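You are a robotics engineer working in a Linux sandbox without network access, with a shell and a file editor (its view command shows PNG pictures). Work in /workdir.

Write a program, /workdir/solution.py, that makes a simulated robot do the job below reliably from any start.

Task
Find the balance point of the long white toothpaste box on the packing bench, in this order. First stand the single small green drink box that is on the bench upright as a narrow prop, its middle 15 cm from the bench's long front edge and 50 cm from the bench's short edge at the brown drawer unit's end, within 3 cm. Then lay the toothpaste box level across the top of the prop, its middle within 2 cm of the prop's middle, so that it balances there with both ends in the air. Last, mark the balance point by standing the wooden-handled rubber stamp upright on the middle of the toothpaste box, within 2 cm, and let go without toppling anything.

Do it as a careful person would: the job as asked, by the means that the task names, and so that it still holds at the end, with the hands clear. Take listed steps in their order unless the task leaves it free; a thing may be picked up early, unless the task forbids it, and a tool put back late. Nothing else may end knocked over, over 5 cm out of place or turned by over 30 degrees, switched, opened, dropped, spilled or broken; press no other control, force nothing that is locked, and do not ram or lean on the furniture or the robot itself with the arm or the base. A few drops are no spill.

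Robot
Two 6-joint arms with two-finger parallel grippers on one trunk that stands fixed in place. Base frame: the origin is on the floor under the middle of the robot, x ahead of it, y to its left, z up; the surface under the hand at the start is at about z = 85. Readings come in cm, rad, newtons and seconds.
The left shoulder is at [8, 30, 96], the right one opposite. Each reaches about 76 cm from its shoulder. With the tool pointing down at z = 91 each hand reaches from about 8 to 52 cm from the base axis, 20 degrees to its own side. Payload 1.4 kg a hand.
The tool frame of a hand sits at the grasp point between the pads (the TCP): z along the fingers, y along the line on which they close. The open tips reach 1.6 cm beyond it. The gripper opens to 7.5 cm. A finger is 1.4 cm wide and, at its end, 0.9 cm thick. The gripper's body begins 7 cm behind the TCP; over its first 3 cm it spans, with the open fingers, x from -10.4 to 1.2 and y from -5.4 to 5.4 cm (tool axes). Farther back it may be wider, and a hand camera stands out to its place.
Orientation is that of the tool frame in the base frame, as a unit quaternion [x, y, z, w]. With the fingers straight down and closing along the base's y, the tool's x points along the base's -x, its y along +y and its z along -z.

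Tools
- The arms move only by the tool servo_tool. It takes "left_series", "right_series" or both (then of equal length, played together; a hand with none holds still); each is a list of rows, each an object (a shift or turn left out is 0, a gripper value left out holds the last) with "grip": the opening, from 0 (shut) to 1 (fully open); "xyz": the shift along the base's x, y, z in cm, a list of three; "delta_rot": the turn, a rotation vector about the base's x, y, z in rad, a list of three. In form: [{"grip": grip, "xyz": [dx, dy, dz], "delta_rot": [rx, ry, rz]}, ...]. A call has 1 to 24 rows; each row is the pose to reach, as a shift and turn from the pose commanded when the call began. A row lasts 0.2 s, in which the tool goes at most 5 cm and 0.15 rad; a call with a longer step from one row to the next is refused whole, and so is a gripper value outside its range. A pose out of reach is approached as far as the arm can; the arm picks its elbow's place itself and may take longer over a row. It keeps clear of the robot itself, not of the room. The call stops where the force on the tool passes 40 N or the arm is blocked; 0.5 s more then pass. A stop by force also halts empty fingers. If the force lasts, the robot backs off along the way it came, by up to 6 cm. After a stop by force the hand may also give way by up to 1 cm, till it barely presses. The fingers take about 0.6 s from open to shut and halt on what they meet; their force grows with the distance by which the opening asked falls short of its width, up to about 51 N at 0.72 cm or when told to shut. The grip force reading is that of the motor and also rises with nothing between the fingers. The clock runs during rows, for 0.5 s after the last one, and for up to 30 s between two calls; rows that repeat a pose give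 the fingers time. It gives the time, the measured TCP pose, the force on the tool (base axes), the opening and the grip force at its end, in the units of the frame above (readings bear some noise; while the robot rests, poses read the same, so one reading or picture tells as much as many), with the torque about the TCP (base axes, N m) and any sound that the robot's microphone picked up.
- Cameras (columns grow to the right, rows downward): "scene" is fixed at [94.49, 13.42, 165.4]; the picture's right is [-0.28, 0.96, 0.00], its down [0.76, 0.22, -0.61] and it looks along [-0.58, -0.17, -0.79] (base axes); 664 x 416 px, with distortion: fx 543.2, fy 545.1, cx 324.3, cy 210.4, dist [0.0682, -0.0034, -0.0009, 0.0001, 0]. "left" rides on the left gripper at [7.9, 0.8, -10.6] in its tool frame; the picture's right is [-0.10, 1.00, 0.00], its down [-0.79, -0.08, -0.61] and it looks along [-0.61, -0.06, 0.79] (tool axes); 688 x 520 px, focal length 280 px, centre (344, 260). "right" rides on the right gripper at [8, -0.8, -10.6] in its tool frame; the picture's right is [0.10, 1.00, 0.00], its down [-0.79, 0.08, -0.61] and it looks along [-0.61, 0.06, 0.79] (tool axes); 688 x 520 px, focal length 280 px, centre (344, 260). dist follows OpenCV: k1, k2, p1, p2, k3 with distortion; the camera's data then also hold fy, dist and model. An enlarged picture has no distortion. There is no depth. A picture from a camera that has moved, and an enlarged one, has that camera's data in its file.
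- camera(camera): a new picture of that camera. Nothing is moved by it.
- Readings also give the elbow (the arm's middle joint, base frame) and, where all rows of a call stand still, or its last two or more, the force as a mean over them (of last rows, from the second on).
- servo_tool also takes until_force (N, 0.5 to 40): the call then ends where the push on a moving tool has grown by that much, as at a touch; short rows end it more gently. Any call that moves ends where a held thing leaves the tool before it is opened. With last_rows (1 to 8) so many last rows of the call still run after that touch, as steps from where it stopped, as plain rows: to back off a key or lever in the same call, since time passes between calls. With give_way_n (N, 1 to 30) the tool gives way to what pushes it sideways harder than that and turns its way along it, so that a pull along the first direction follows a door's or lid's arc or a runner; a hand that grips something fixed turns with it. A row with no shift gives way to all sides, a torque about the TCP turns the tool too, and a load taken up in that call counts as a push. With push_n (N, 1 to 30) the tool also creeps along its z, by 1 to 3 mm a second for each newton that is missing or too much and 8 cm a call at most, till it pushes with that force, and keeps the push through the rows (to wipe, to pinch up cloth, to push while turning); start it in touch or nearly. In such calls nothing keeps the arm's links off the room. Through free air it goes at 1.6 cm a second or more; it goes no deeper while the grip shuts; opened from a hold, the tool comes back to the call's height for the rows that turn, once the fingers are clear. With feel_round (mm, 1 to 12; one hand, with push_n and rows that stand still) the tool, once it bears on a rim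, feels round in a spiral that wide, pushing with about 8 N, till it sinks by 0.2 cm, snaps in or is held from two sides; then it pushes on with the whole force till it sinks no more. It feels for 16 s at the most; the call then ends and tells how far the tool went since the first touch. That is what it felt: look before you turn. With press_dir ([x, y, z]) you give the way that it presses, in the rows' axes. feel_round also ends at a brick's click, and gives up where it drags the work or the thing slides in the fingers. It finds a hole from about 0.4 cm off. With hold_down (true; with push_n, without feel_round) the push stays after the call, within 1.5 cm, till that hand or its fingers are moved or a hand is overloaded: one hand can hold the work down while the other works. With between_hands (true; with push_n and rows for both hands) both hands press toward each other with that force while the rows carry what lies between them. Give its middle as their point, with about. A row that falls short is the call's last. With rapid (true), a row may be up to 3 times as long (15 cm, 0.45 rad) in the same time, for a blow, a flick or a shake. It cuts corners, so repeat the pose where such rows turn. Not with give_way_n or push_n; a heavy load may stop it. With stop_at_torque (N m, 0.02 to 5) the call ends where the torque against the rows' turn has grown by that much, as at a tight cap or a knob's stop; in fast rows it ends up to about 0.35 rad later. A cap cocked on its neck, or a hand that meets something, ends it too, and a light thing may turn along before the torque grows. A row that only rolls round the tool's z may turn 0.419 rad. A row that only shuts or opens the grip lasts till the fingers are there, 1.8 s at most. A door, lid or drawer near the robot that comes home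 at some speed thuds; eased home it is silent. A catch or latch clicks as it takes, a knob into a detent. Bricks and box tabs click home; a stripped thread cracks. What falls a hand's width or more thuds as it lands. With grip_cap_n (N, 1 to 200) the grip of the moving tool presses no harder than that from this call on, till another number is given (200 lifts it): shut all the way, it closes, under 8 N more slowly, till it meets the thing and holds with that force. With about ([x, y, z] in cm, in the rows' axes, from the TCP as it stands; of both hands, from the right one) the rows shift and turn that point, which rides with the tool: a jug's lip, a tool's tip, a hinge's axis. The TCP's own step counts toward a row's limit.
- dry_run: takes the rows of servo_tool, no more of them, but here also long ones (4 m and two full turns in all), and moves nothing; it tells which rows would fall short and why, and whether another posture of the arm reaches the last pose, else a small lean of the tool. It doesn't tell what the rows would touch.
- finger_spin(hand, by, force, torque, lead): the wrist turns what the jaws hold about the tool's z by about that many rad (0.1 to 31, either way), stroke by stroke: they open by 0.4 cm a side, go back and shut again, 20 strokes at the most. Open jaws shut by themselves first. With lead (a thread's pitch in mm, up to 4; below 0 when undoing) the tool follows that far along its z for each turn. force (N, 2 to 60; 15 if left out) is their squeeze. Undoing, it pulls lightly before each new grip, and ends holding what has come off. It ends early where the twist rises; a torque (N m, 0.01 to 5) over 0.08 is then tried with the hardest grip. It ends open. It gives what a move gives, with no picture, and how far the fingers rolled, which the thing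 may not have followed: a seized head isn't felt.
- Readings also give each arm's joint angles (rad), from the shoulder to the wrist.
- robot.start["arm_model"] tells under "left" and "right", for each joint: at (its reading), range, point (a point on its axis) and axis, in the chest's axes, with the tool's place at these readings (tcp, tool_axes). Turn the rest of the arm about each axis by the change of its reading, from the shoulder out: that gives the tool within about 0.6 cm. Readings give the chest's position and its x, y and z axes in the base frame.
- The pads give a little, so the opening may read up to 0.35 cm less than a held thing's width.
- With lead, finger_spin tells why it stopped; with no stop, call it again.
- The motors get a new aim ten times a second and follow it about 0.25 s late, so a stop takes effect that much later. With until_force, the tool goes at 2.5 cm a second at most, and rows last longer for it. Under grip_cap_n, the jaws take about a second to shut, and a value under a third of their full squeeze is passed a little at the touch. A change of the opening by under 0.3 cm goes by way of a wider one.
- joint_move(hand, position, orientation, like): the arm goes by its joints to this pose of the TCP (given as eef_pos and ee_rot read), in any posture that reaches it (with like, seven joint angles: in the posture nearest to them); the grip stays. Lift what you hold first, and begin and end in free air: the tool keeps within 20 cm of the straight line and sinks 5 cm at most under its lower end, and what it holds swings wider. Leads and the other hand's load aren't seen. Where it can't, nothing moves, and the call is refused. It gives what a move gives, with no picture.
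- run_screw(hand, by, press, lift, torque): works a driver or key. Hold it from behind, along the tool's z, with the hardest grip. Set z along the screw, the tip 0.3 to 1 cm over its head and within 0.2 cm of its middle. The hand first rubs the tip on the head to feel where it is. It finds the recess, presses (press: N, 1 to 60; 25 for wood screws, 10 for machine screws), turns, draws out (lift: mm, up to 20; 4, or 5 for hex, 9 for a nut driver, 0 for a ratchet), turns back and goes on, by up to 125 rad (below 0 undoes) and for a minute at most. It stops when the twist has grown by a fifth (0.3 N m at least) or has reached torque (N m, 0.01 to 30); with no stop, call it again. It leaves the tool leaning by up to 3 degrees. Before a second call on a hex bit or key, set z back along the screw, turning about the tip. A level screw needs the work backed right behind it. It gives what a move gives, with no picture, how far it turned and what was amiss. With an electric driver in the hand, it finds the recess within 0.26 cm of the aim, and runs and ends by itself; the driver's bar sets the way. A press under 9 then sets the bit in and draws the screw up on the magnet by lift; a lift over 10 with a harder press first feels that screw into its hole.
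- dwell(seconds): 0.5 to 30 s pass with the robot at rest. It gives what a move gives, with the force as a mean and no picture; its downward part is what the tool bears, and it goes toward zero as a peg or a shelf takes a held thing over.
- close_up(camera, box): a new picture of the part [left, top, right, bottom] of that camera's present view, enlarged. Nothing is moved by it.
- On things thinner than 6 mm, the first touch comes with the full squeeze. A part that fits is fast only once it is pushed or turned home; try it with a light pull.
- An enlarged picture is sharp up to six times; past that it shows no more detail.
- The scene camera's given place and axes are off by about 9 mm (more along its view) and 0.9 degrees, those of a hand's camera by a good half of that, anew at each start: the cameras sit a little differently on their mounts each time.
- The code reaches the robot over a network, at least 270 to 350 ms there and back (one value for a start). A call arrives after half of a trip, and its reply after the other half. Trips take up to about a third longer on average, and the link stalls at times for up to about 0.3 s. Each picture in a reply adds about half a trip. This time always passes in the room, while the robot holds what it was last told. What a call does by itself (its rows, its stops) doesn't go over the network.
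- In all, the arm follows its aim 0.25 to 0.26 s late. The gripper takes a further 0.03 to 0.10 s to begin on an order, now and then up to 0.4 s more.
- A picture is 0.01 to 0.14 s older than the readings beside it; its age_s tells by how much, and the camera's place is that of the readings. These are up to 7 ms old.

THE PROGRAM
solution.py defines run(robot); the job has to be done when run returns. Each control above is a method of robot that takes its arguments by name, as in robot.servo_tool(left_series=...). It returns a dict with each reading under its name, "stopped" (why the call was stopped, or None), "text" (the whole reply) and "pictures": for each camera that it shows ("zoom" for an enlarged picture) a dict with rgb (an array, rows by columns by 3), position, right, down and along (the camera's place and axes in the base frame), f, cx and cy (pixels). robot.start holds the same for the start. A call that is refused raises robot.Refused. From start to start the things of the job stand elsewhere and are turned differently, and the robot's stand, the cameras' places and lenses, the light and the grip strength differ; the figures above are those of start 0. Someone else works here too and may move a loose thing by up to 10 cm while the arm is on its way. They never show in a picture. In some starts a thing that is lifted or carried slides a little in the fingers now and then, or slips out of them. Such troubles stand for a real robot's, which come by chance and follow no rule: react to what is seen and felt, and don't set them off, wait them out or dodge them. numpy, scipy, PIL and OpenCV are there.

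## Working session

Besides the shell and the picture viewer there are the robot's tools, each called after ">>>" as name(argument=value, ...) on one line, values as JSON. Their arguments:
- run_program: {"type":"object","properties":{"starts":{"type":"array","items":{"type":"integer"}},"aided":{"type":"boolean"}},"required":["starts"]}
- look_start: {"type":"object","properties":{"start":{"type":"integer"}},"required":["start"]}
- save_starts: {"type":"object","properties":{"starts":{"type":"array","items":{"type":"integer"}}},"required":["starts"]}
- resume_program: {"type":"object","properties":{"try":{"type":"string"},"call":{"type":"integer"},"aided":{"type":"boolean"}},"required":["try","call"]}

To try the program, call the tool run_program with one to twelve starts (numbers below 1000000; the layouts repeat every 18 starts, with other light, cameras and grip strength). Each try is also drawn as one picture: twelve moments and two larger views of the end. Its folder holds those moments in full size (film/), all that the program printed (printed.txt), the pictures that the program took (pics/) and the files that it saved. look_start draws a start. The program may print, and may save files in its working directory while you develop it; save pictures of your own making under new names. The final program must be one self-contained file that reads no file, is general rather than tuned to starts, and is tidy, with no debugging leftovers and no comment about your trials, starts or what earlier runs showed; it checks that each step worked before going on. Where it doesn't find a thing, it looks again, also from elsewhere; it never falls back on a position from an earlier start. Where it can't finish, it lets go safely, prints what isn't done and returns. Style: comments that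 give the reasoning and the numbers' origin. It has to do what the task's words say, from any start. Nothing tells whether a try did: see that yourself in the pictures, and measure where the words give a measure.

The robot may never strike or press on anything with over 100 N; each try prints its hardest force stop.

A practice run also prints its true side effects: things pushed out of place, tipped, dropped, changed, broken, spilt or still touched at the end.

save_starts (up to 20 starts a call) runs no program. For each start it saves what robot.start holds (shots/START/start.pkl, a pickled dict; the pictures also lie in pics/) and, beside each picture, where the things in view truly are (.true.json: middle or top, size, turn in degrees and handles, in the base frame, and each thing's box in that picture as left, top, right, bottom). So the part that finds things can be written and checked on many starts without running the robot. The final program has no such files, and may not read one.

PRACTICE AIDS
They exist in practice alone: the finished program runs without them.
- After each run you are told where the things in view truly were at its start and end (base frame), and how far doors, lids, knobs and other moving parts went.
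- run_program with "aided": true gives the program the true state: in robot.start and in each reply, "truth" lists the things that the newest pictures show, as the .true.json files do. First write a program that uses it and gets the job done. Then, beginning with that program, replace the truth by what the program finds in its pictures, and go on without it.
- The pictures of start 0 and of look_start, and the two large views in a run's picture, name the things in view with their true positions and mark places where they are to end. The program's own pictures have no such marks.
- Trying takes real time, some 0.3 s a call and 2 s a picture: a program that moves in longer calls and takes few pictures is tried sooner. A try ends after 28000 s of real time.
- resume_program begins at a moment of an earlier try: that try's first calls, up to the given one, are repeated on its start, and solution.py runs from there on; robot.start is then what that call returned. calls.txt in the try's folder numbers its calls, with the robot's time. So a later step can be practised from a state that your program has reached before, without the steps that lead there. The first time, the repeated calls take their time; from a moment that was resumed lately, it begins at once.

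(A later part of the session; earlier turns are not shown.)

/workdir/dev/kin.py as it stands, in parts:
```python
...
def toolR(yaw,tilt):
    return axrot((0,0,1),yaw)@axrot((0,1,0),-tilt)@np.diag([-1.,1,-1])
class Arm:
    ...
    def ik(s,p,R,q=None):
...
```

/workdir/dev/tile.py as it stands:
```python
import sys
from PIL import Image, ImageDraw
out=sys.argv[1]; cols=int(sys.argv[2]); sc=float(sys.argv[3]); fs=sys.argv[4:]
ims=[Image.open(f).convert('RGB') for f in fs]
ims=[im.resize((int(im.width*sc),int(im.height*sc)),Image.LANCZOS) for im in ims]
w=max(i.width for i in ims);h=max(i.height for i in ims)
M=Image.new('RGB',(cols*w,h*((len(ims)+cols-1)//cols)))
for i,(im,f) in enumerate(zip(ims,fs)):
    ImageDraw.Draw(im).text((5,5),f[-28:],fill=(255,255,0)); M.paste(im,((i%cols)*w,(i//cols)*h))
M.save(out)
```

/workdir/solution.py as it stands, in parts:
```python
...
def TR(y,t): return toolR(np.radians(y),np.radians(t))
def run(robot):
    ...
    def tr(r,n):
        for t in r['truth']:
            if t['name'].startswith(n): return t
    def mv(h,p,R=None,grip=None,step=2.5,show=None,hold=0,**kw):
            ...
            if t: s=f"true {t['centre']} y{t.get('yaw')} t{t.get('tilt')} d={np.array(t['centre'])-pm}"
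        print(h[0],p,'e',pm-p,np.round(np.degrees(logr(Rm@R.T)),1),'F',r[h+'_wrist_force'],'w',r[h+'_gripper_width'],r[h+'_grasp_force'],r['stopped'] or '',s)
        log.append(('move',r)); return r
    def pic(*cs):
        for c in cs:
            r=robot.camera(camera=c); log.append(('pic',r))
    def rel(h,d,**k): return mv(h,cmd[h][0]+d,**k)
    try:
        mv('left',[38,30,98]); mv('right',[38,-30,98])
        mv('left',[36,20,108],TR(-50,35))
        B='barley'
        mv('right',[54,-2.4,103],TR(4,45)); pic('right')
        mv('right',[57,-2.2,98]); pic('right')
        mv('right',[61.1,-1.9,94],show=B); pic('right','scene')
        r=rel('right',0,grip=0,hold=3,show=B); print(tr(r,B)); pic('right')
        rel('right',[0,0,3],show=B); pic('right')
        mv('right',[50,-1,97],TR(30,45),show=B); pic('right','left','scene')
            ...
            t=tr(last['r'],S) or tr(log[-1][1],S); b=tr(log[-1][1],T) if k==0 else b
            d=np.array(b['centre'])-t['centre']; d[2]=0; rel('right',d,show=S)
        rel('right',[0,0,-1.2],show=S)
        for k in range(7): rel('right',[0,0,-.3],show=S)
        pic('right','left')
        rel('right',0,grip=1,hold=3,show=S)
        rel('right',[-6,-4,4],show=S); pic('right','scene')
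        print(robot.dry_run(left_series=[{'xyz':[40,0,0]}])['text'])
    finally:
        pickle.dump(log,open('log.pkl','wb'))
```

View /workdir/runs/004_start0/film.png

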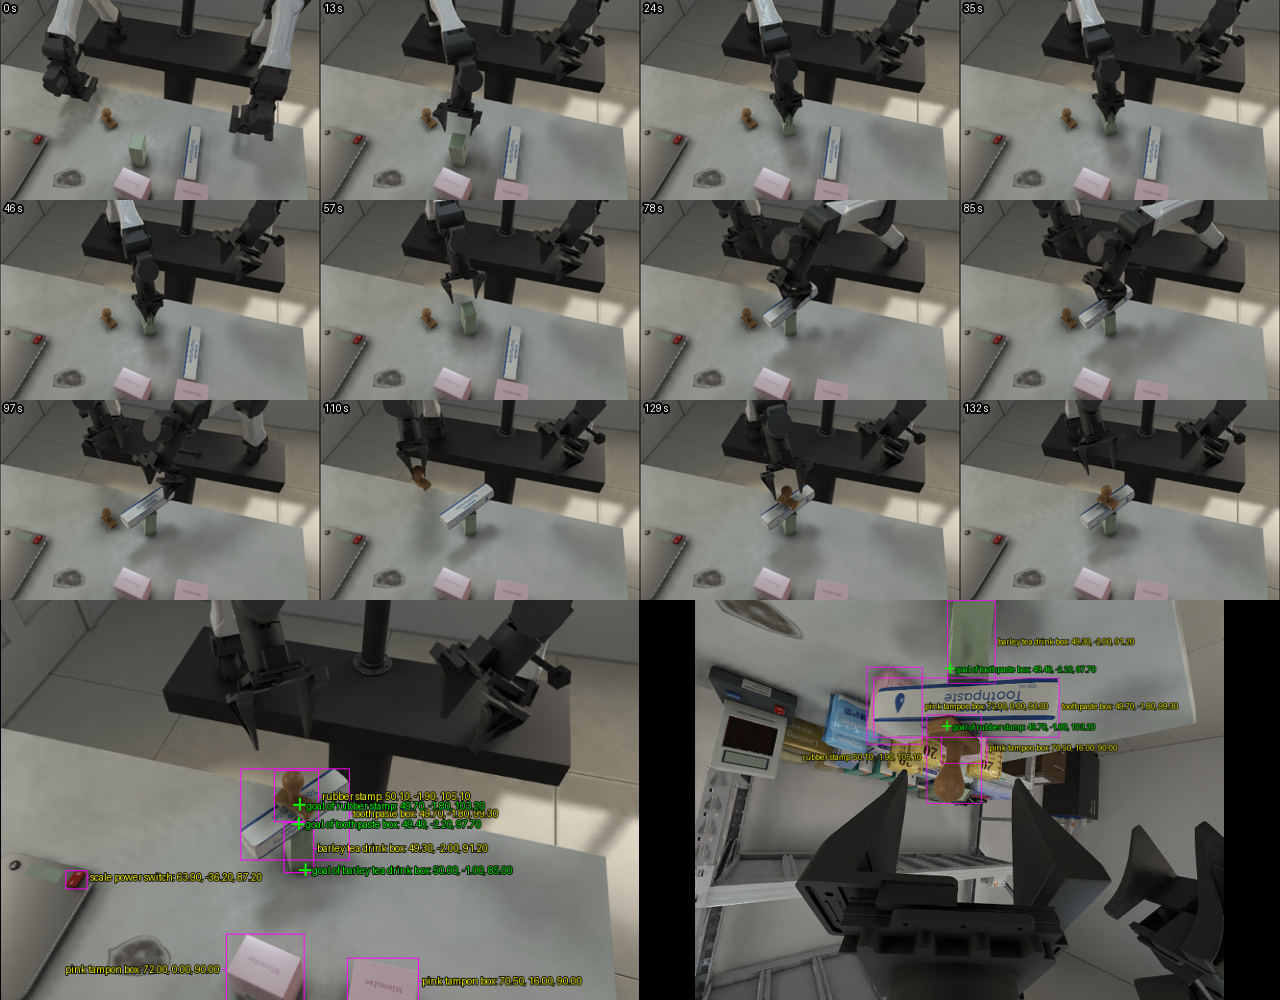

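```bash
cd /workdir; P=runs/004_start0/pics; ls $P/*.png | xargs -n1 basename | tr '\n' ' '; F=($(ls $P/*_right.png)); L=($(ls $P/*_left.png)); python3 dev/tile.py view/a.png 3 0.85 ${F[3]} ${F[4]} ${F[6]} ${L[1]} ${F[9]} ${L[5]} ${L[6]} ${F[11]} ${F[16]}
```

```text
000_left.png 000_right.png 000_scene.png 006_right.png 009_right.png 011_right.png 012_scene.png 014_right.png 016_right.png 019_right.png 020_left.png 021_scene.png 053_right.png 054_left.png 056_right.png 059_right.png 063_left.png 065_left.png 067_left.png 068_right.png 071_left.png 074_left.png 077_left.png 078_right.png 079_scene.png 094_left.png 095_right.png 099_left.png 103_right.png 105_right.png 107_right.png 110_right.png 112_right.png 113_left.png 114_scene.png 126_right.png 127_left.png 131_right.png 132_scene.png 
```

View /workdir/view/a.png

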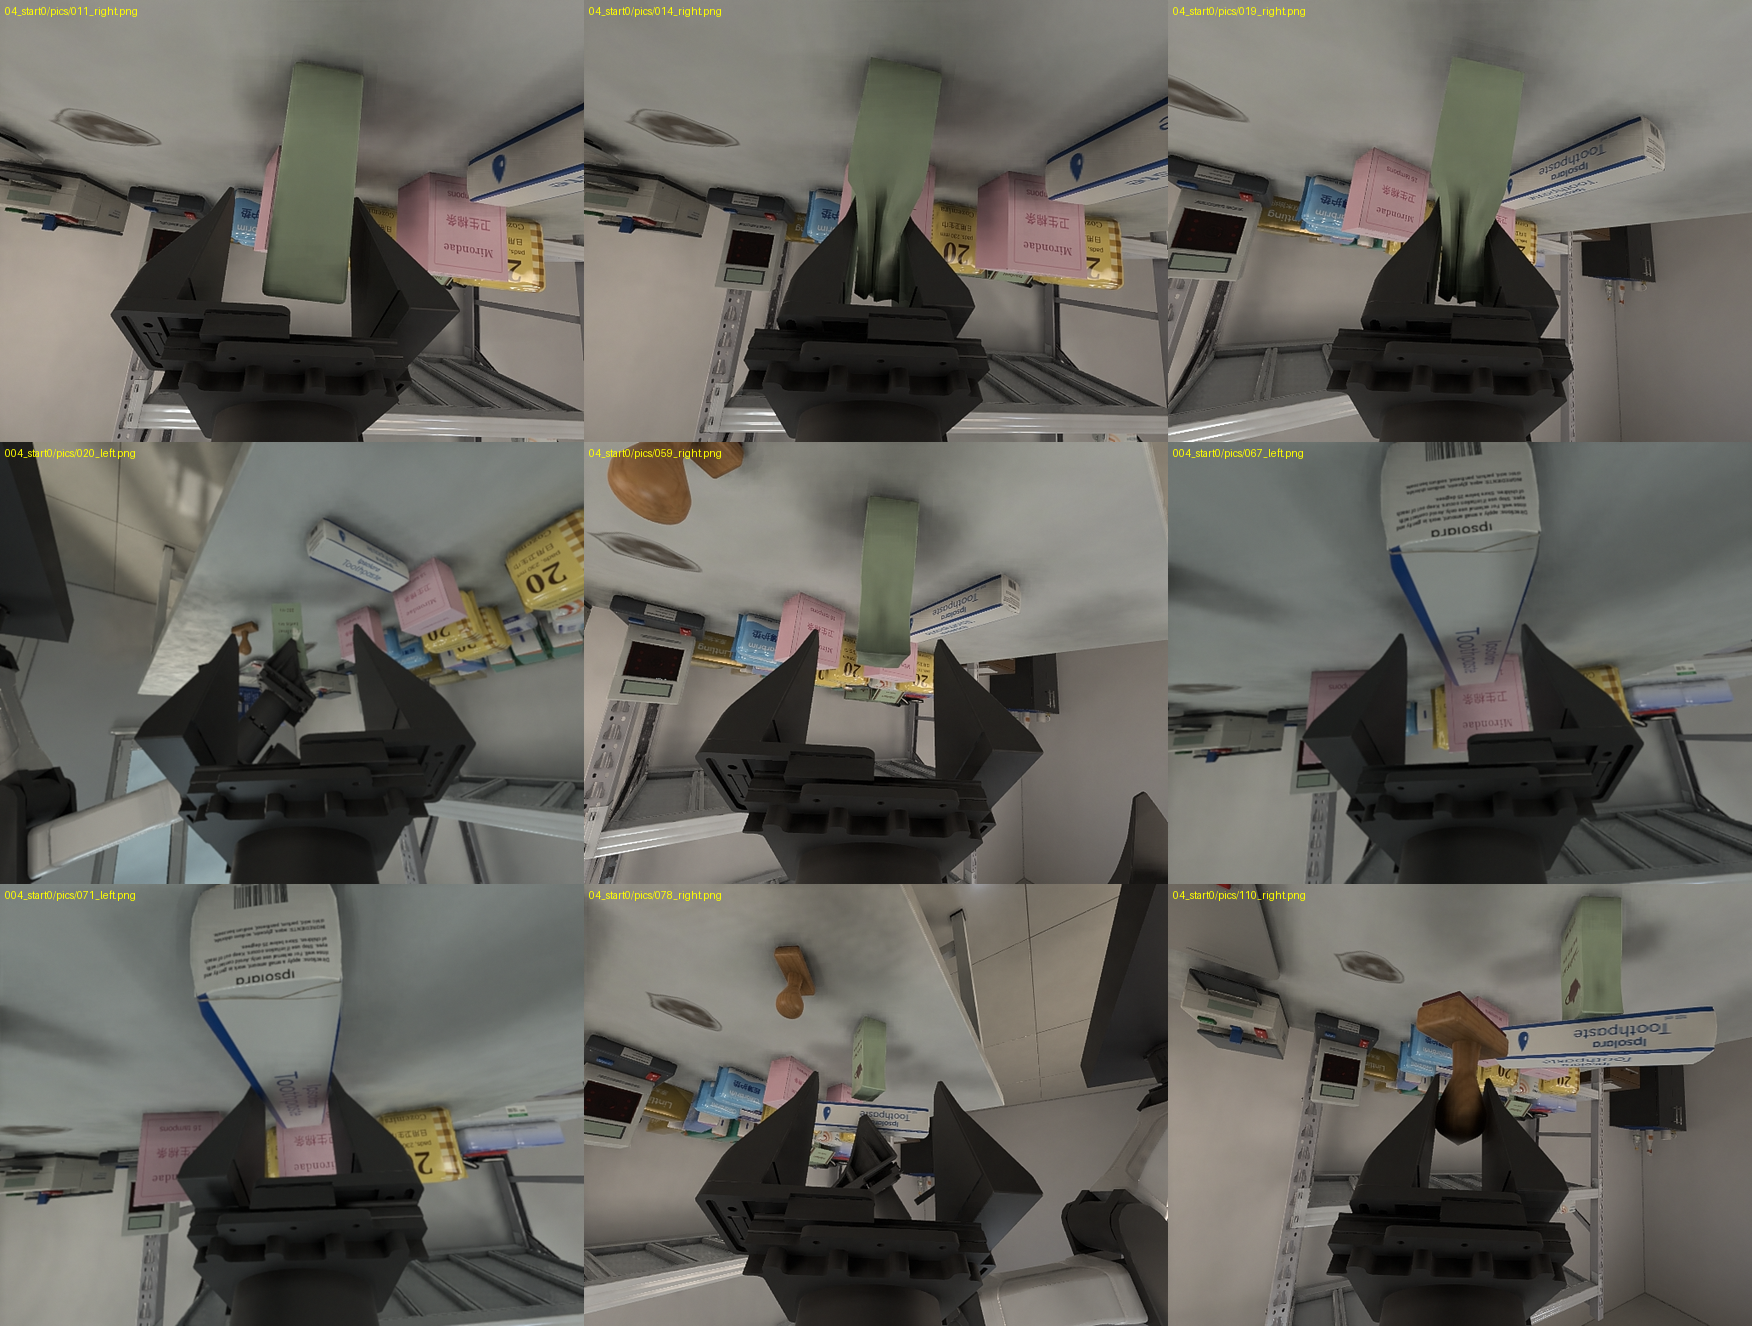

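```bash
cd /workdir; python3 - <<'E'
s=open('solution.py').read()
i=s.index("        mv('left',[38,30,98])"); j=s.index("    finally:")
s=s[:i]+"""        def zoomat(c,P,half):
            r=robot.camera(camera=c); k=r['pictures'][c]; d=np.array(P)-k['position']; z=d@k['along']
            u=k['f']*(d@k['right'])/z+k['cx']; v=k['f']*(d@k['down'])/z+k['cy']; h=k['f']*half/z
            log.append(('pic',r)); r=robot.close_up(camera=c,box=[int(u-h),int(v-h),int(u+h),int(v+h)]); log.append(('zoom',r))
        mv('left',[38,30,98]); mv('right',[38,-30,98])
        mv('left',[40,12,102],TR(-60,50))
        B='barley'
        mv('right',[40,-28,94],TR(60,60)); zoomat('right',[50.4,-16.7,89],7)
        mv('right',[42,-20,102],TR(20,50))
        mv('right',[42,-12,94],TR(-30,60)); zoomat('right',[50.4,-16.7,89],7)
        mv('right',[48,-8,104],TR(4,45))
        mv('right',[54,-2.4,103],TR(4,45))
        mv('right',[57,-2.0,98])
        mv('right',[61.1,-1.5,93.5],show=B)
        for cap in (4,6,8,11,14,18,22,27):
            r=rel('right',0,grip=0,hold=3,show=B,grip_cap_n=cap); print(cap,'corners' in tr(r,B)); 
            rel('right',[0,0,5],show=B); pic('right')
            rel('right',[0,0,-5.5],show=B)
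            rel('right',0,grip=1,hold=3,show=B)
            r=rel('right',[0,0,.5]); print(tr(r,B))
        mv('right',[54,-2.4,103],TR(4,45))
        mv('right',[38,-20,105],TR(50,45))
        mv('left',[45,5,100],TR(-20,40))
        zoomat('right',[40,7,107],18)
"""+s[j:]
open('solution.py','w').write(s)
E
```

```text
(no output)
```

>>> run_program(starts=[0], aided=true)

```text
start 0: the program ran to its end; ended at 127 s after 67 calls; force stops 0; side effects: tea brick tipped; picture: runs/005_start0/film.png
truly, at the start (base frame, cm): barley tea drink box middle [61.1, -1.9, 91.2], turned -176.0 degrees; packing bench top [72.5, -26.0, 85.0], turned -90.0 degrees; toothpaste box middle [55.5, 14.1, 86.9], turned 4.0 degrees; rubber stamp middle [50.4, -16.7, 88.9], turned 60.0 degrees; scale power switch middle [63.9, -36.2, 87.2], turned to -9.0 degrees (shut -9.0, open 9.0); bench scale tare button middle [63.9, -47.5, 86.9], slid to -0.0 (shut 0.0, open 0.2); pink tampon box middle [70.5, 16.0, 90.0], turned -87.0 degrees; bench scale middle [72.5, -42.0, 85.9], turned -90.0 degrees; goods-in card middle [70.5, -60.5, 85.0], turned -87.0 degrees; pink tampon box middle [72.0, 0.0, 90.0], turned -99.0 degrees
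truly, at the end (base frame, cm): barley tea drink box middle [66.6, -3.6, 87.6]; packing bench top [72.5, -26.0, 85.0], turned -90.0 degrees; toothpaste box middle [55.5, 14.1, 86.9], turned 4.0 degrees; rubber stamp middle [50.4, -16.7, 88.9], turned 60.0 degrees; pink tampon box middle [70.5, 16.0, 90.0], turned -87.0 degrees; pink tampon box middle [76.4, 0.1, 90.0], turned -81.0 degrees; scale power switch middle [63.9, -36.2, 87.2], turned to -9.0 degrees (shut -9.0, open 9.0); bench scale tare button middle [63.9, -47.5, 86.9], slid to -0.0 (shut 0.0, open 0.2); yellow pad pack middle [84.0, 14.0, 90.4], turned -95.0 degrees; blue liner pack middle [86.0, -4.0, 89.1], turned -86.0 degrees; bench scale middle [72.5, -42.0, 85.9], turned -90.0 degrees; yellow pad pack middle [79.0, 32.0, 90.4], turned -76.0 degrees
truly, parts that move: scale power switch turns from -9 (shut) to 9 (open) degrees: -9 at the start, -9 to -9 on the way, -9 at the end; bench scale tare button slides from 0 (shut) to 2 (open) mm: -0 at the start, -0 to -0 on the way, -0 at the end; reader power switch turns from -9 (shut) to 9 (open) degrees: -9 at the start, -9 to -9 on the way, -9 at the end; reader clear key slides from 0 (shut) to 3 (open) mm: -0 at the start, -0 to -0 on the way, -0 at the end
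 1.7 -0.2] F [10.4, 7.8, 4.6] w 1.63 14.6  true [66.5, -2.5, 87.6] yNone tNone d=[ 6.08 -0.61 -3.12]
r [61.1 -1.5 93. ] e [-0.19 -0.1  -2.12] [-0.1  0.3 -0.2] F [2.9, 2.6, 0.6] w 7.48 0.0  true [66.5, -2.5, 87.6] yNone tNone d=[ 5.59 -0.9  -3.28]
r [61.1 -1.5 93.5] e [-0.34 -0.19 -2.44] [-0.3  0.4 -0.1] F [-3.8, -1.9, -1.9] w 7.48 0.0  
{'name': 'barley tea drink box', 'centre': [66.5, -2.5, 87.6], 'corners': [[72.6, -4.6, 86.1], [72.7, -0.8, 89.2], [60.4, -0.5, 86.1], [60.3, -4.3, 86.1]], 'top_z': 90.3}
r [61.1 -1.5 93.5] e [-0.47 -0.02 -2.22] [-0.1  0.7  0.3] F [7.7, 4.5, 1.9] w 1.84 17.9  true [66.2, -2.6, 87.6] yNone tNone d=[ 5.57 -1.08 -3.68]
22 True
r [61.1 -1.5 98.5] e [-1.   -0.35 -3.16] [-0.7  2.1  0.3] F [-11.6, -7.8, -6.9] w 1.8 19.0  true [64.3, -3.7, 89.1] yNone tNone d=[ 4.2  -1.85 -6.24]
r [61.1 -1.5 93. ] e [-1.26 -0.48 -4.5 ] [-1.9  4.3  0.3] F [1.3, -0.3, -1.9] w 1.77 18.3  true [66.6, -2.6, 87.7] yNone tNone d=[ 6.76 -0.62 -0.8 ]
r [61.1 -1.5 93. ] e [-0.16  0.04 -2.17] [0.2 0.4 0.3] F [8.2, 5.3, 1.5] w 7.52 0.1  true [66.8, -2.6, 87.6] yNone tNone d=[ 5.86 -1.14 -3.23]
r [61.1 -1.5 93.5] e [-0.37  0.03 -2.58] [-0.1  0.7  0.3] F [-9.6, -5.8, -3.6] w 7.52 0.0  
{'name': 'barley tea drink box', 'centre': [66.8, -2.6, 87.6], 'corners': [[73.1, -1.3, 89.2], [60.8, -0.1, 86.2], [60.5, -4.0, 86.1], [72.7, -5.1, 86.1]], 'top_z': 90.3}
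r [61.1 -1.5 93.5] e [-0.46  0.02 -2.21] [0.1 0.8 0.2] F [3.2, 2.8, 0.5] w 1.62 21.4  true [66.5, -2.7, 87.6] yNone tNone d=[ 5.86 -1.22 -3.69]
27 True
r [61.1 -1.5 98.5] e [-0.99 -0.19 -2.65] [-0.5  2.3  0.4] F [-9.1, -4.5, -3.5] w 1.45 23.7  true [64.4, -4.0, 89.8] yNone tNone d=[ 4.29 -2.31 -6.05]
r [61.1 -1.5 93. ] e [-0.47 -0.16 -1.65] [-0.6  1.  -0.2] F [9.5, 7.4, 5.8] w 1.44 24.7  true [66.3, -3.3, 87.6] yNone tNone d=[ 5.67 -1.64 -3.75]
r [61.1 -1.5 93. ] e [-0.26 -0.08 -3.09] [-0.9  1.3 -0.2] F [10.6, 7.2, 0.7] w 7.46 0.1  true [66.6, -3.6, 87.6] yNone tNone d=[ 5.76 -2.02 -2.31]
r [61.1 -1.5 93.5] e [-0.34 -0.15 -3.4 ] [-0.8  1.3 -0.3] F [-6.7, -4.3, -3.5] w 7.46 0.0  
{'name': 'barley tea drink box', 'centre': [66.6, -3.6, 87.6], 'corners': [[73.0, -2.8, 89.2], [60.8, -0.7, 86.1], [60.2, -4.5, 86.1], [72.3, -6.6, 86.1]], 'top_z': 90.3}
r [ 54.   -2.4 103. ] e [-0.02  0.02 -2.22] [-0.   0.4  0.2] F [8.4, 6.1, 3.2] w 7.46 0.1  
r [ 38. -20. 105.] e [-0.09  0.13 -1.76] [ 0.1  0.2 -0.1] F [5.1, 0.1, 3.3] w 7.46 0.0  
l [ 45.   5. 100.] e [-0.04  0.19  0.21] [-0.1 -0.3 -0.4] F [-4.8, 4.0, -3.3] w 7.5 0.0
```

```bash
cd /workdir; sed -n 8,36p runs/005_start0/printed.txt | cut -c1-215 | sed 's/  */ /g'; P=runs/005_start0/pics; F=($(ls $P/*_right.png)); python3 dev/tile.py view/a.png 3 0.85 $P/*_zoom.png ${F[3]} ${F[4]} ${F[5]}
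```

```text
r [ 54. -2.4 103. ] e [-0.09 -0.17 0.45] [ 0.6 -0.4 0.2] F [-9.1, -7.8, -5.5] w 7.48 0.0 
r [57. -2. 98.] e [-0.23 0.11 0.87] [ 0.6 -0.8 -0.2] F [-1.8, -0.9, 0.7] w 7.48 0.1 
r [61.1 -1.5 93.5] e [-0.25 0.03 0.04] [ 0.3 -0.4 -0.2] F [-13.1, -7.4, -4.2] w 7.48 0.1 true [61.1, -1.9, 91.2] y-176.0 t0 d=[ 0.25 -0.43 -2.34]
r [61.1 -1.5 93.5] e [-0.14 0.36 0.02] [ 0.7 -0. 0.3] F [-4.1, -2.0, 0.0] w 3.8 6.5 true [61.2, -1.9, 91.2] yNone tNone d=[ 0.24 -0.76 -2.32]
4 True
r [61.1 -1.5 98.5] e [-0.62 0.07 -2.28] [-0. 1.2 0.2] F [-6.5, -3.6, -2.4] w 3.77 6.6 true [59.1, -3.1, 91.4] yNone tNone d=[-1.38 -1.67 -4.82]
r [61.1 -1.5 93. ] e [-0.47 -0.36 -0.11] [-0.7 -0.4 -0.2] F [9.2, 6.6, 7.3] w 3.8 5.9 true [60.6, -2.6, 91.3] yNone tNone d=[-0.03 -0.74 -1.59]
r [61.1 -1.5 93. ] e [-0.05 0.01 -1.77] [-0.2 -0.6 -0.1] F [6.3, 4.2, 1.2] w 7.48 0.0 true [61.4, -2.9, 91.6] yNone tNone d=[ 0.35 -1.41 0.37]
r [61.1 -1.5 93.5] e [-0.23 -0.09 -1.95] [-0.4 -0.2 -0.1] F [-7.4, -4.0, -2.5] w 7.48 0.1 
{'name': 'barley tea drink box', 'centre': [61.0, -3.0, 91.6], 'corners': [[65.5, -4.2, 96.7], [65.0, -0.5, 96.6], [56.6, -1.8, 86.4], [57.1, -5.5, 86.5]], 'top_z': 98.2}
r [61.1 -1.5 93.5] e [-0.2 -0.19 -1.65] [-0.2 -0.1 -0.1] F [-2.1, -0.1, 0.5] w 3.74 8.4 true [60.8, -2.6, 91.5] yNone tNone d=[-0.1 -0.91 -0.35]
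6 True
r [61.1 -1.5 98.5] e [-0.5 -0.31 -2.66] [-0.7 1.4 0.2] F [-7.5, -4.1, -3.9] w 3.74 7.7 true [59.2, -3.4, 93.3] yNone tNone d=[-1.4 -1.59 -2.54]
r [61.1 -1.5 93. ] e [-0.97 -0.74 -1.02] [-1.7 2. -0.1] F [7.4, 6.1, 8.5] w 3.73 8.6 true [59.9, -3.1, 91.1] yNone tNone d=[-0.23 -0.86 -0.88]
r [61.1 -1.5 93. ] e [-0.15 -0.23 -2.2 ] [-1. 0.6 0.1] F [8.0, 4.5, 2.6] w 7.49 0.1 true [66.8, -3.0, 87.6] yNone tNone d=[ 5.85 -1.27 -3.2 ]
r [61.1 -1.5 93.5] e [-0.26 -0.2 -2.73] [-1. 0.8 0.1] F [-0.3, -1.1, -1.2] w 7.49 0.0 
{'name': 'barley tea drink box', 'centre': [66.8, -3.0, 87.6], 'corners': [[73.1, -3.9, 89.1], [72.5, -0.1, 86.1], [60.4, -2.1, 87.2], [61.0, -5.9, 86.1]], 'top_z': 90.3}
r [61.1 -1.5 93.5] e [-0.37 -0.38 -2.25] [-0.7 0.8 -0.3] F [-6.2, -4.0, -2.1] w 3.33 5.8 true [66.7, -2.5, 87.8] yNone tNone d=[ 5.97 -0.62 -3.45]
8 True
r [61.1 -1.5 98.5] e [-0.36 -0.2 -2.37] [-0.6 0.8 -0.2] F [-4.9, -3.3, -2.1] w 3.34 5.3 true [64.7, -3.2, 89.0] yNone tNone d=[ 3.96 -1.5 -7.13]
r [61.1 -1.5 93. ] e [-0.86 -0.55 -3.25] [-1.7 2.8 -0.1] F [11.4, 8.1, 2.0] w 3.33 5.0 true [67.1, -2.1, 88.0] yNone tNone d=[ 6.86 -0.05 -1.75]
r [61.1 -1.5 93. ] e [-0.15 -0.14 -2.32] [-0.4 0.5 -0.1] F [8.3, 5.8, 1.4] w 7.49 0.2 true [67.1, -2.0, 87.6] yNone tNone d=[ 6.15 -0.36 -3.08]
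r [61.1 -1.5 93.5] e [-0.2 -0.21 -2.62] [-0.5 0.7 -0.1] F [-3.0, -1.8, -2.2] w 7.49 0.1 
{'name': 'barley tea drink box', 'centre': [67.1, -2.0, 87.6], 'corners': [[73.3, -3.6, 86.1], [73.1, 0.2, 86.1], [60.8, -0.4, 86.1], [61.0, -4.2, 86.1]], 'top_z': 90.3}
r [61.1 -1.5 93.5] e [-0.22 -0.06 -2.09] [-0.2 0.3 0. ] F [-2.6, -2.1, 0.7] w 2.79 6.9 true [66.9, -2.1, 87.6] yNone tNone d=[ 6.02 -0.54 -3.81]
11 True
r [61.1 -1.5 98.5] e [-0.64 -0.38 -2.9 ] [-0.9 1.9 0.1] F [-7.8, -3.5, -3.8] w 2.79 6.6 true [64.7, -3.2, 88.6] yNone tNone d=[ 4.24 -1.32 -7. ]
r [61.1 -1.5 93. ] e [-0.63 -0.35 -1.37] [-0.4 1.2 0.1] F [6.9, 5.6, 6.2] w 2.53 7.6 true [66.6, -2.5, 87.6] yNone tNone d=[ 6.13 -0.65 -4.03]
r [61.1 -1.5 93. ] e [-0.08 -0.03 -2.21] [-0. 0.2 -0. ] F [7.1, 4.3, 1.7] w 7.48 0.1 true [66.8, -2.5, 87.6] yNone tNone d=[ 5.78 -0.97 -3.19]
```

View /workdir/view/a.png

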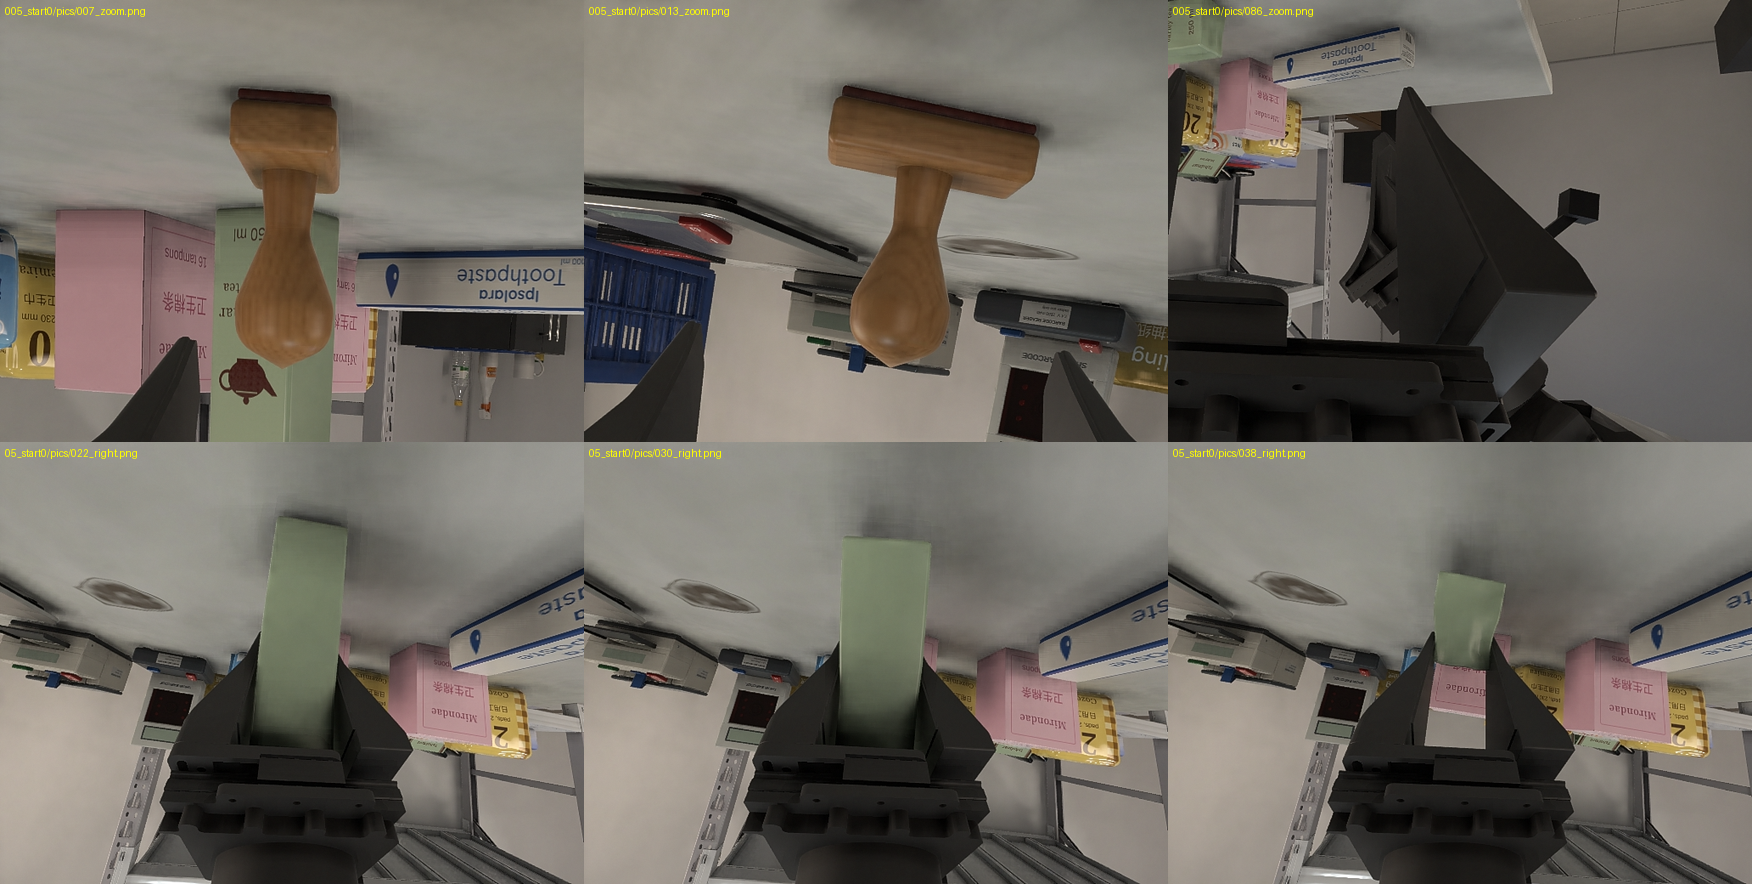

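```bash
cd /workdir; python3 - <<'E'
import sys,pickle; sys.path.insert(0,'dev')
from kin import *
st=pickle.load(open('shots/0/start.pkl','rb')); A=Arm(st,'right')
for z in(93.5,95,97,98.5):
    for t in (45,55,65):
        q=A.ik(np.array([61.1,-1.5,z]),toolR(np.radians(4),np.radians(t))); print(z,t,None if q is None else q.round(2))
s=open('solution.py').read()
i=s.index("        mv('left',[38,30,98])"); j=s.index("    finally:")
s=s[:i]+"""        def poll(n,name):
            for k in range(n):
                r=robot.servo_tool(right_series=[{}]) if k%2 else robot.dwell(seconds=.5); t=tr(r,name); pm=np.array(r['right_eef_pos'])
                print('   ',r['time'],pm,t['centre'],np.array(t['centre'])-pm,r['right_gripper_width'],r['right_grasp_force'],t.get('top_z'))
        mv('left',[38,30,98]); mv('right',[38,-30,98])
        mv('left',[40,20,106],TR(-50,40))
        B='barley'
        mv('right',[48,-8,104],TR(4,55))
        mv('right',[54,-2.4,101],TR(4,55))
        mv('right',[57,-1.8,97])
        mv('right',[61.1,-1.3,93.5],show=B)
        r=rel('right',0,grip=0,hold=3,show=B,grip_cap_n=10); poll(1,B); pic('right')
        rel('right',[0,0,5],show=B); poll(4,B); pic('right','left')
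        mv('right',[50,-1,98.5],TR(30,55),show=B); poll(4,B); pic('right','left')
        mv('right',[55,-1,101],TR(30,55),show=B,step=.5); poll(2,B)
        mv('right',[50,-1,98.5],TR(30,55),show=B,step=.5); poll(2,B)
        for cap in (14,18,24,30):
            rel('right',0,grip=0,hold=3,show=B,grip_cap_n=cap); pic('right')
"""+s[j:]
open('solution.py','w').write(s)
E
```

```text
93.5 45 [0.54 1.01 0.65 0.75 1.9  0.35]
93.5 55 [0.56 0.81 1.11 0.32 1.97 0.3 ]
93.5 65 [ 0.58  0.73  1.39 -0.06  2.03  0.23]
95 45 [0.54 1.04 0.53 0.84 1.9  0.35]
95 55 [0.56 0.81 1.07 0.37 1.97 0.3 ]
95 65 [ 0.58  0.71  1.36 -0.01  2.03  0.23]
97 45 None
97 55 [0.56 0.8  0.99 0.45 1.97 0.3 ]
97 65 [0.58 0.69 1.31 0.06 2.03 0.23]
98.5 45 None
98.5 55 [0.56 0.81 0.92 0.51 1.97 0.3 ]
98.5 65 [0.58 0.68 1.27 0.11 2.03 0.23]
```

>>> run_program(starts=[0], aided=true)

```text
start 0: the program ran to its end; ended at 57 s after 38 calls; force stops 0; side effects: tea brick is still touched; picture: runs/006_start0/film.png
truly, at the start (base frame, cm): barley tea drink box middle [61.1, -1.9, 91.2], turned -176.0 degrees; packing bench top [72.5, -26.0, 85.0], turned -90.0 degrees; toothpaste box middle [55.5, 14.1, 86.9], turned 4.0 degrees; rubber stamp middle [50.4, -16.7, 88.9], turned 60.0 degrees; scale power switch middle [63.9, -36.2, 87.2], turned to -9.0 degrees (shut -9.0, open 9.0); bench scale tare button middle [63.9, -47.5, 86.9], slid to -0.0 (shut 0.0, open 0.2); pink tampon box middle [70.5, 16.0, 90.0], turned -87.0 degrees; bench scale middle [72.5, -42.0, 85.9], turned -90.0 degrees; goods-in card middle [70.5, -60.5, 85.0], turned -87.0 degrees; pink tampon box middle [72.0, 0.0, 90.0], turned -99.0 degrees
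truly, at the end (base frame, cm): barley tea drink box middle [49.5, -2.7, 93.1]; packing bench top [72.5, -26.0, 85.0], turned -90.0 degrees; toothpaste box middle [55.5, 14.1, 86.9], turned 4.0 degrees; rubber stamp middle [50.4, -16.7, 88.9], turned 60.0 degrees; pink tampon box middle [72.0, 0.0, 90.0], turned -99.0 degrees; pink tampon box middle [70.5, 16.0, 90.0], turned -87.0 degrees; blue liner pack middle [86.0, -4.0, 89.1], turned -86.0 degrees; scale power switch middle [63.9, -36.2, 87.2], turned to -9.0 degrees (shut -9.0, open 9.0); yellow pad pack middle [84.0, 14.0, 90.4], turned -95.0 degrees; yellow pad pack middle [79.0, 32.0, 90.4], turned -76.0 degrees
truly, parts that move: scale power switch turns from -9 (shut) to 9 (open) degrees: -9 at the start, -9 to -9 on the way, -9 at the end; bench scale tare button slides from 0 (shut) to 2 (open) mm: -0 at the start, -0 to -0 on the way, -0 at the end; reader power switch turns from -9 (shut) to 9 (open) degrees: -9 at the start, -9 to -9 on the way, -9 at the end; reader clear key slides from 0 (shut) to 3 (open) mm: -0 at the start, -0 to -0 on the way, -0 at the end
.5 -0.4 -0.3] F [-7.4, -4.5, -0.8] w 7.48 0.1  true [61.1, -1.9, 91.2] y-176.0 t0 d=[ 0.17 -0.62 -2.87]
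r [61.1 -1.3 93.5] e [-0.14  0.09  0.38] [ 0.4 -0.2  0.2] F [-5.6, -3.8, -0.9] w 3.8 6.3  true [61.1, -1.8, 91.2] yNone tNone d=[ 0.14 -0.59 -2.68]
    20.4 [60.96 -1.21 93.89] [61.1, -1.8, 91.2] [ 0.14 -0.59 -2.69] 3.8 6.1 97.4
r [61.1 -1.3 98.5] e [-0.79 -0.25 -1.76] [-1.7  2.9  0.2] F [-2.0, 0.2, -2.8] w 3.78 6.2  true [60.3, -2.4, 94.0] yNone tNone d=[-0.01 -0.85 -2.74]
    23.7 [60.32 -1.56 96.74] [60.3, -2.4, 94.0] [-0.02 -0.84 -2.74] 3.78 6.0 100.4
    25.0 [60.32 -1.55 96.74] [60.3, -2.4, 94.0] [-0.02 -0.85 -2.74] 3.78 6.2 100.4
    26.3 [60.33 -1.55 96.74] [60.3, -2.4, 94.0] [-0.03 -0.85 -2.74] 3.78 5.7 100.4
    27.4 [60.33 -1.55 96.75] [60.4, -2.4, 94.0] [ 0.07 -0.85 -2.75] 3.78 6.5 100.4
r [50.  -1.  98.5] e [-0.79 -0.71 -2.56] [-2.5  4.1 -0.7] F [5.0, 3.4, -0.8] w 3.78 6.6  true [49.4, -2.8, 93.1] yNone tNone d=[ 0.19 -1.09 -2.84]
    32.0 [49.2  -1.67 95.94] [49.4, -2.8, 93.1] [ 0.2  -1.13 -2.84] 3.75 7.2 99.5
    33.1 [49.19 -1.67 95.94] [49.4, -2.8, 93.1] [ 0.21 -1.13 -2.84] 3.75 6.8 99.5
    34.4 [49.19 -1.67 95.94] [49.4, -2.8, 93.1] [ 0.21 -1.13 -2.84] 3.75 7.5 99.5
    35.4 [49.18 -1.67 95.94] [49.4, -2.8, 93.1] [ 0.22 -1.13 -2.84] 3.75 7.3 99.5
r [ 55.  -1. 101.] e [-1.03 -0.39 -1.66] [-1.5  3.  -0.4] F [-6.0, -2.3, -5.2] w 3.75 7.2  true [54.1, -2.1, 96.6] yNone tNone d=[ 0.13 -0.71 -2.74]
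    41.2 [53.98 -1.39 99.35] [54.1, -2.1, 96.6] [ 0.12 -0.71 -2.75] 3.75 7.3 102.9
    42.3 [53.99 -1.39 99.35] [54.1, -2.1, 96.6] [ 0.11 -0.71 -2.75] 3.75 6.8 102.9
r [50.  -1.  98.5] e [-0.69 -0.6  -2.59] [-2.7  4.2  0.1] F [4.5, 3.2, -2.0] w 3.75 7.7  true [49.5, -2.7, 93.1] yNone tNone d=[ 0.19 -1.1  -2.81]
    46.9 [49.31 -1.6  95.9 ] [49.5, -2.7, 93.1] [ 0.19 -1.1  -2.8 ] 3.75 7.2 99.5
    48.0 [49.3 -1.6 95.9] [49.5, -2.7, 93.1] [ 0.2 -1.1 -2.8] 3.75 7.1 99.5
r [50.  -1.  98.5] e [-0.71 -0.6  -2.6 ] [-2.6  4.2  0.1] F [3.9, 3.2, -2.7] w 3.57 11.2  true [49.5, -2.6, 93.1] yNone tNone d=[ 0.21 -1.   -2.8 ]
r [50.  -1.  98.5] e [-0.71 -0.6  -2.59] [-2.6  4.2  0.1] F [4.8, 2.4, -1.7] w 3.42 14.0  true [49.5, -2.6, 93.1] yNone tNone d=[ 0.21 -1.   -2.81]
r [50.  -1.  98.5] e [-0.73 -0.59 -2.59] [-2.6  4.2  0.1] F [3.7, 3.0, -2.0] w 3.07 20.7  true [49.5, -2.7, 93.1] yNone tNone d=[ 0.23 -1.11 -2.81]
r [50.  -1.  98.5] e [-0.73 -0.59 -2.59] [-2.6  4.2  0.1] F [4.3, 2.2, -3.6] w 2.69 25.7  true [49.5, -2.7, 93.1] yNone tNone d=[ 0.23 -1.11 -2.81]
```

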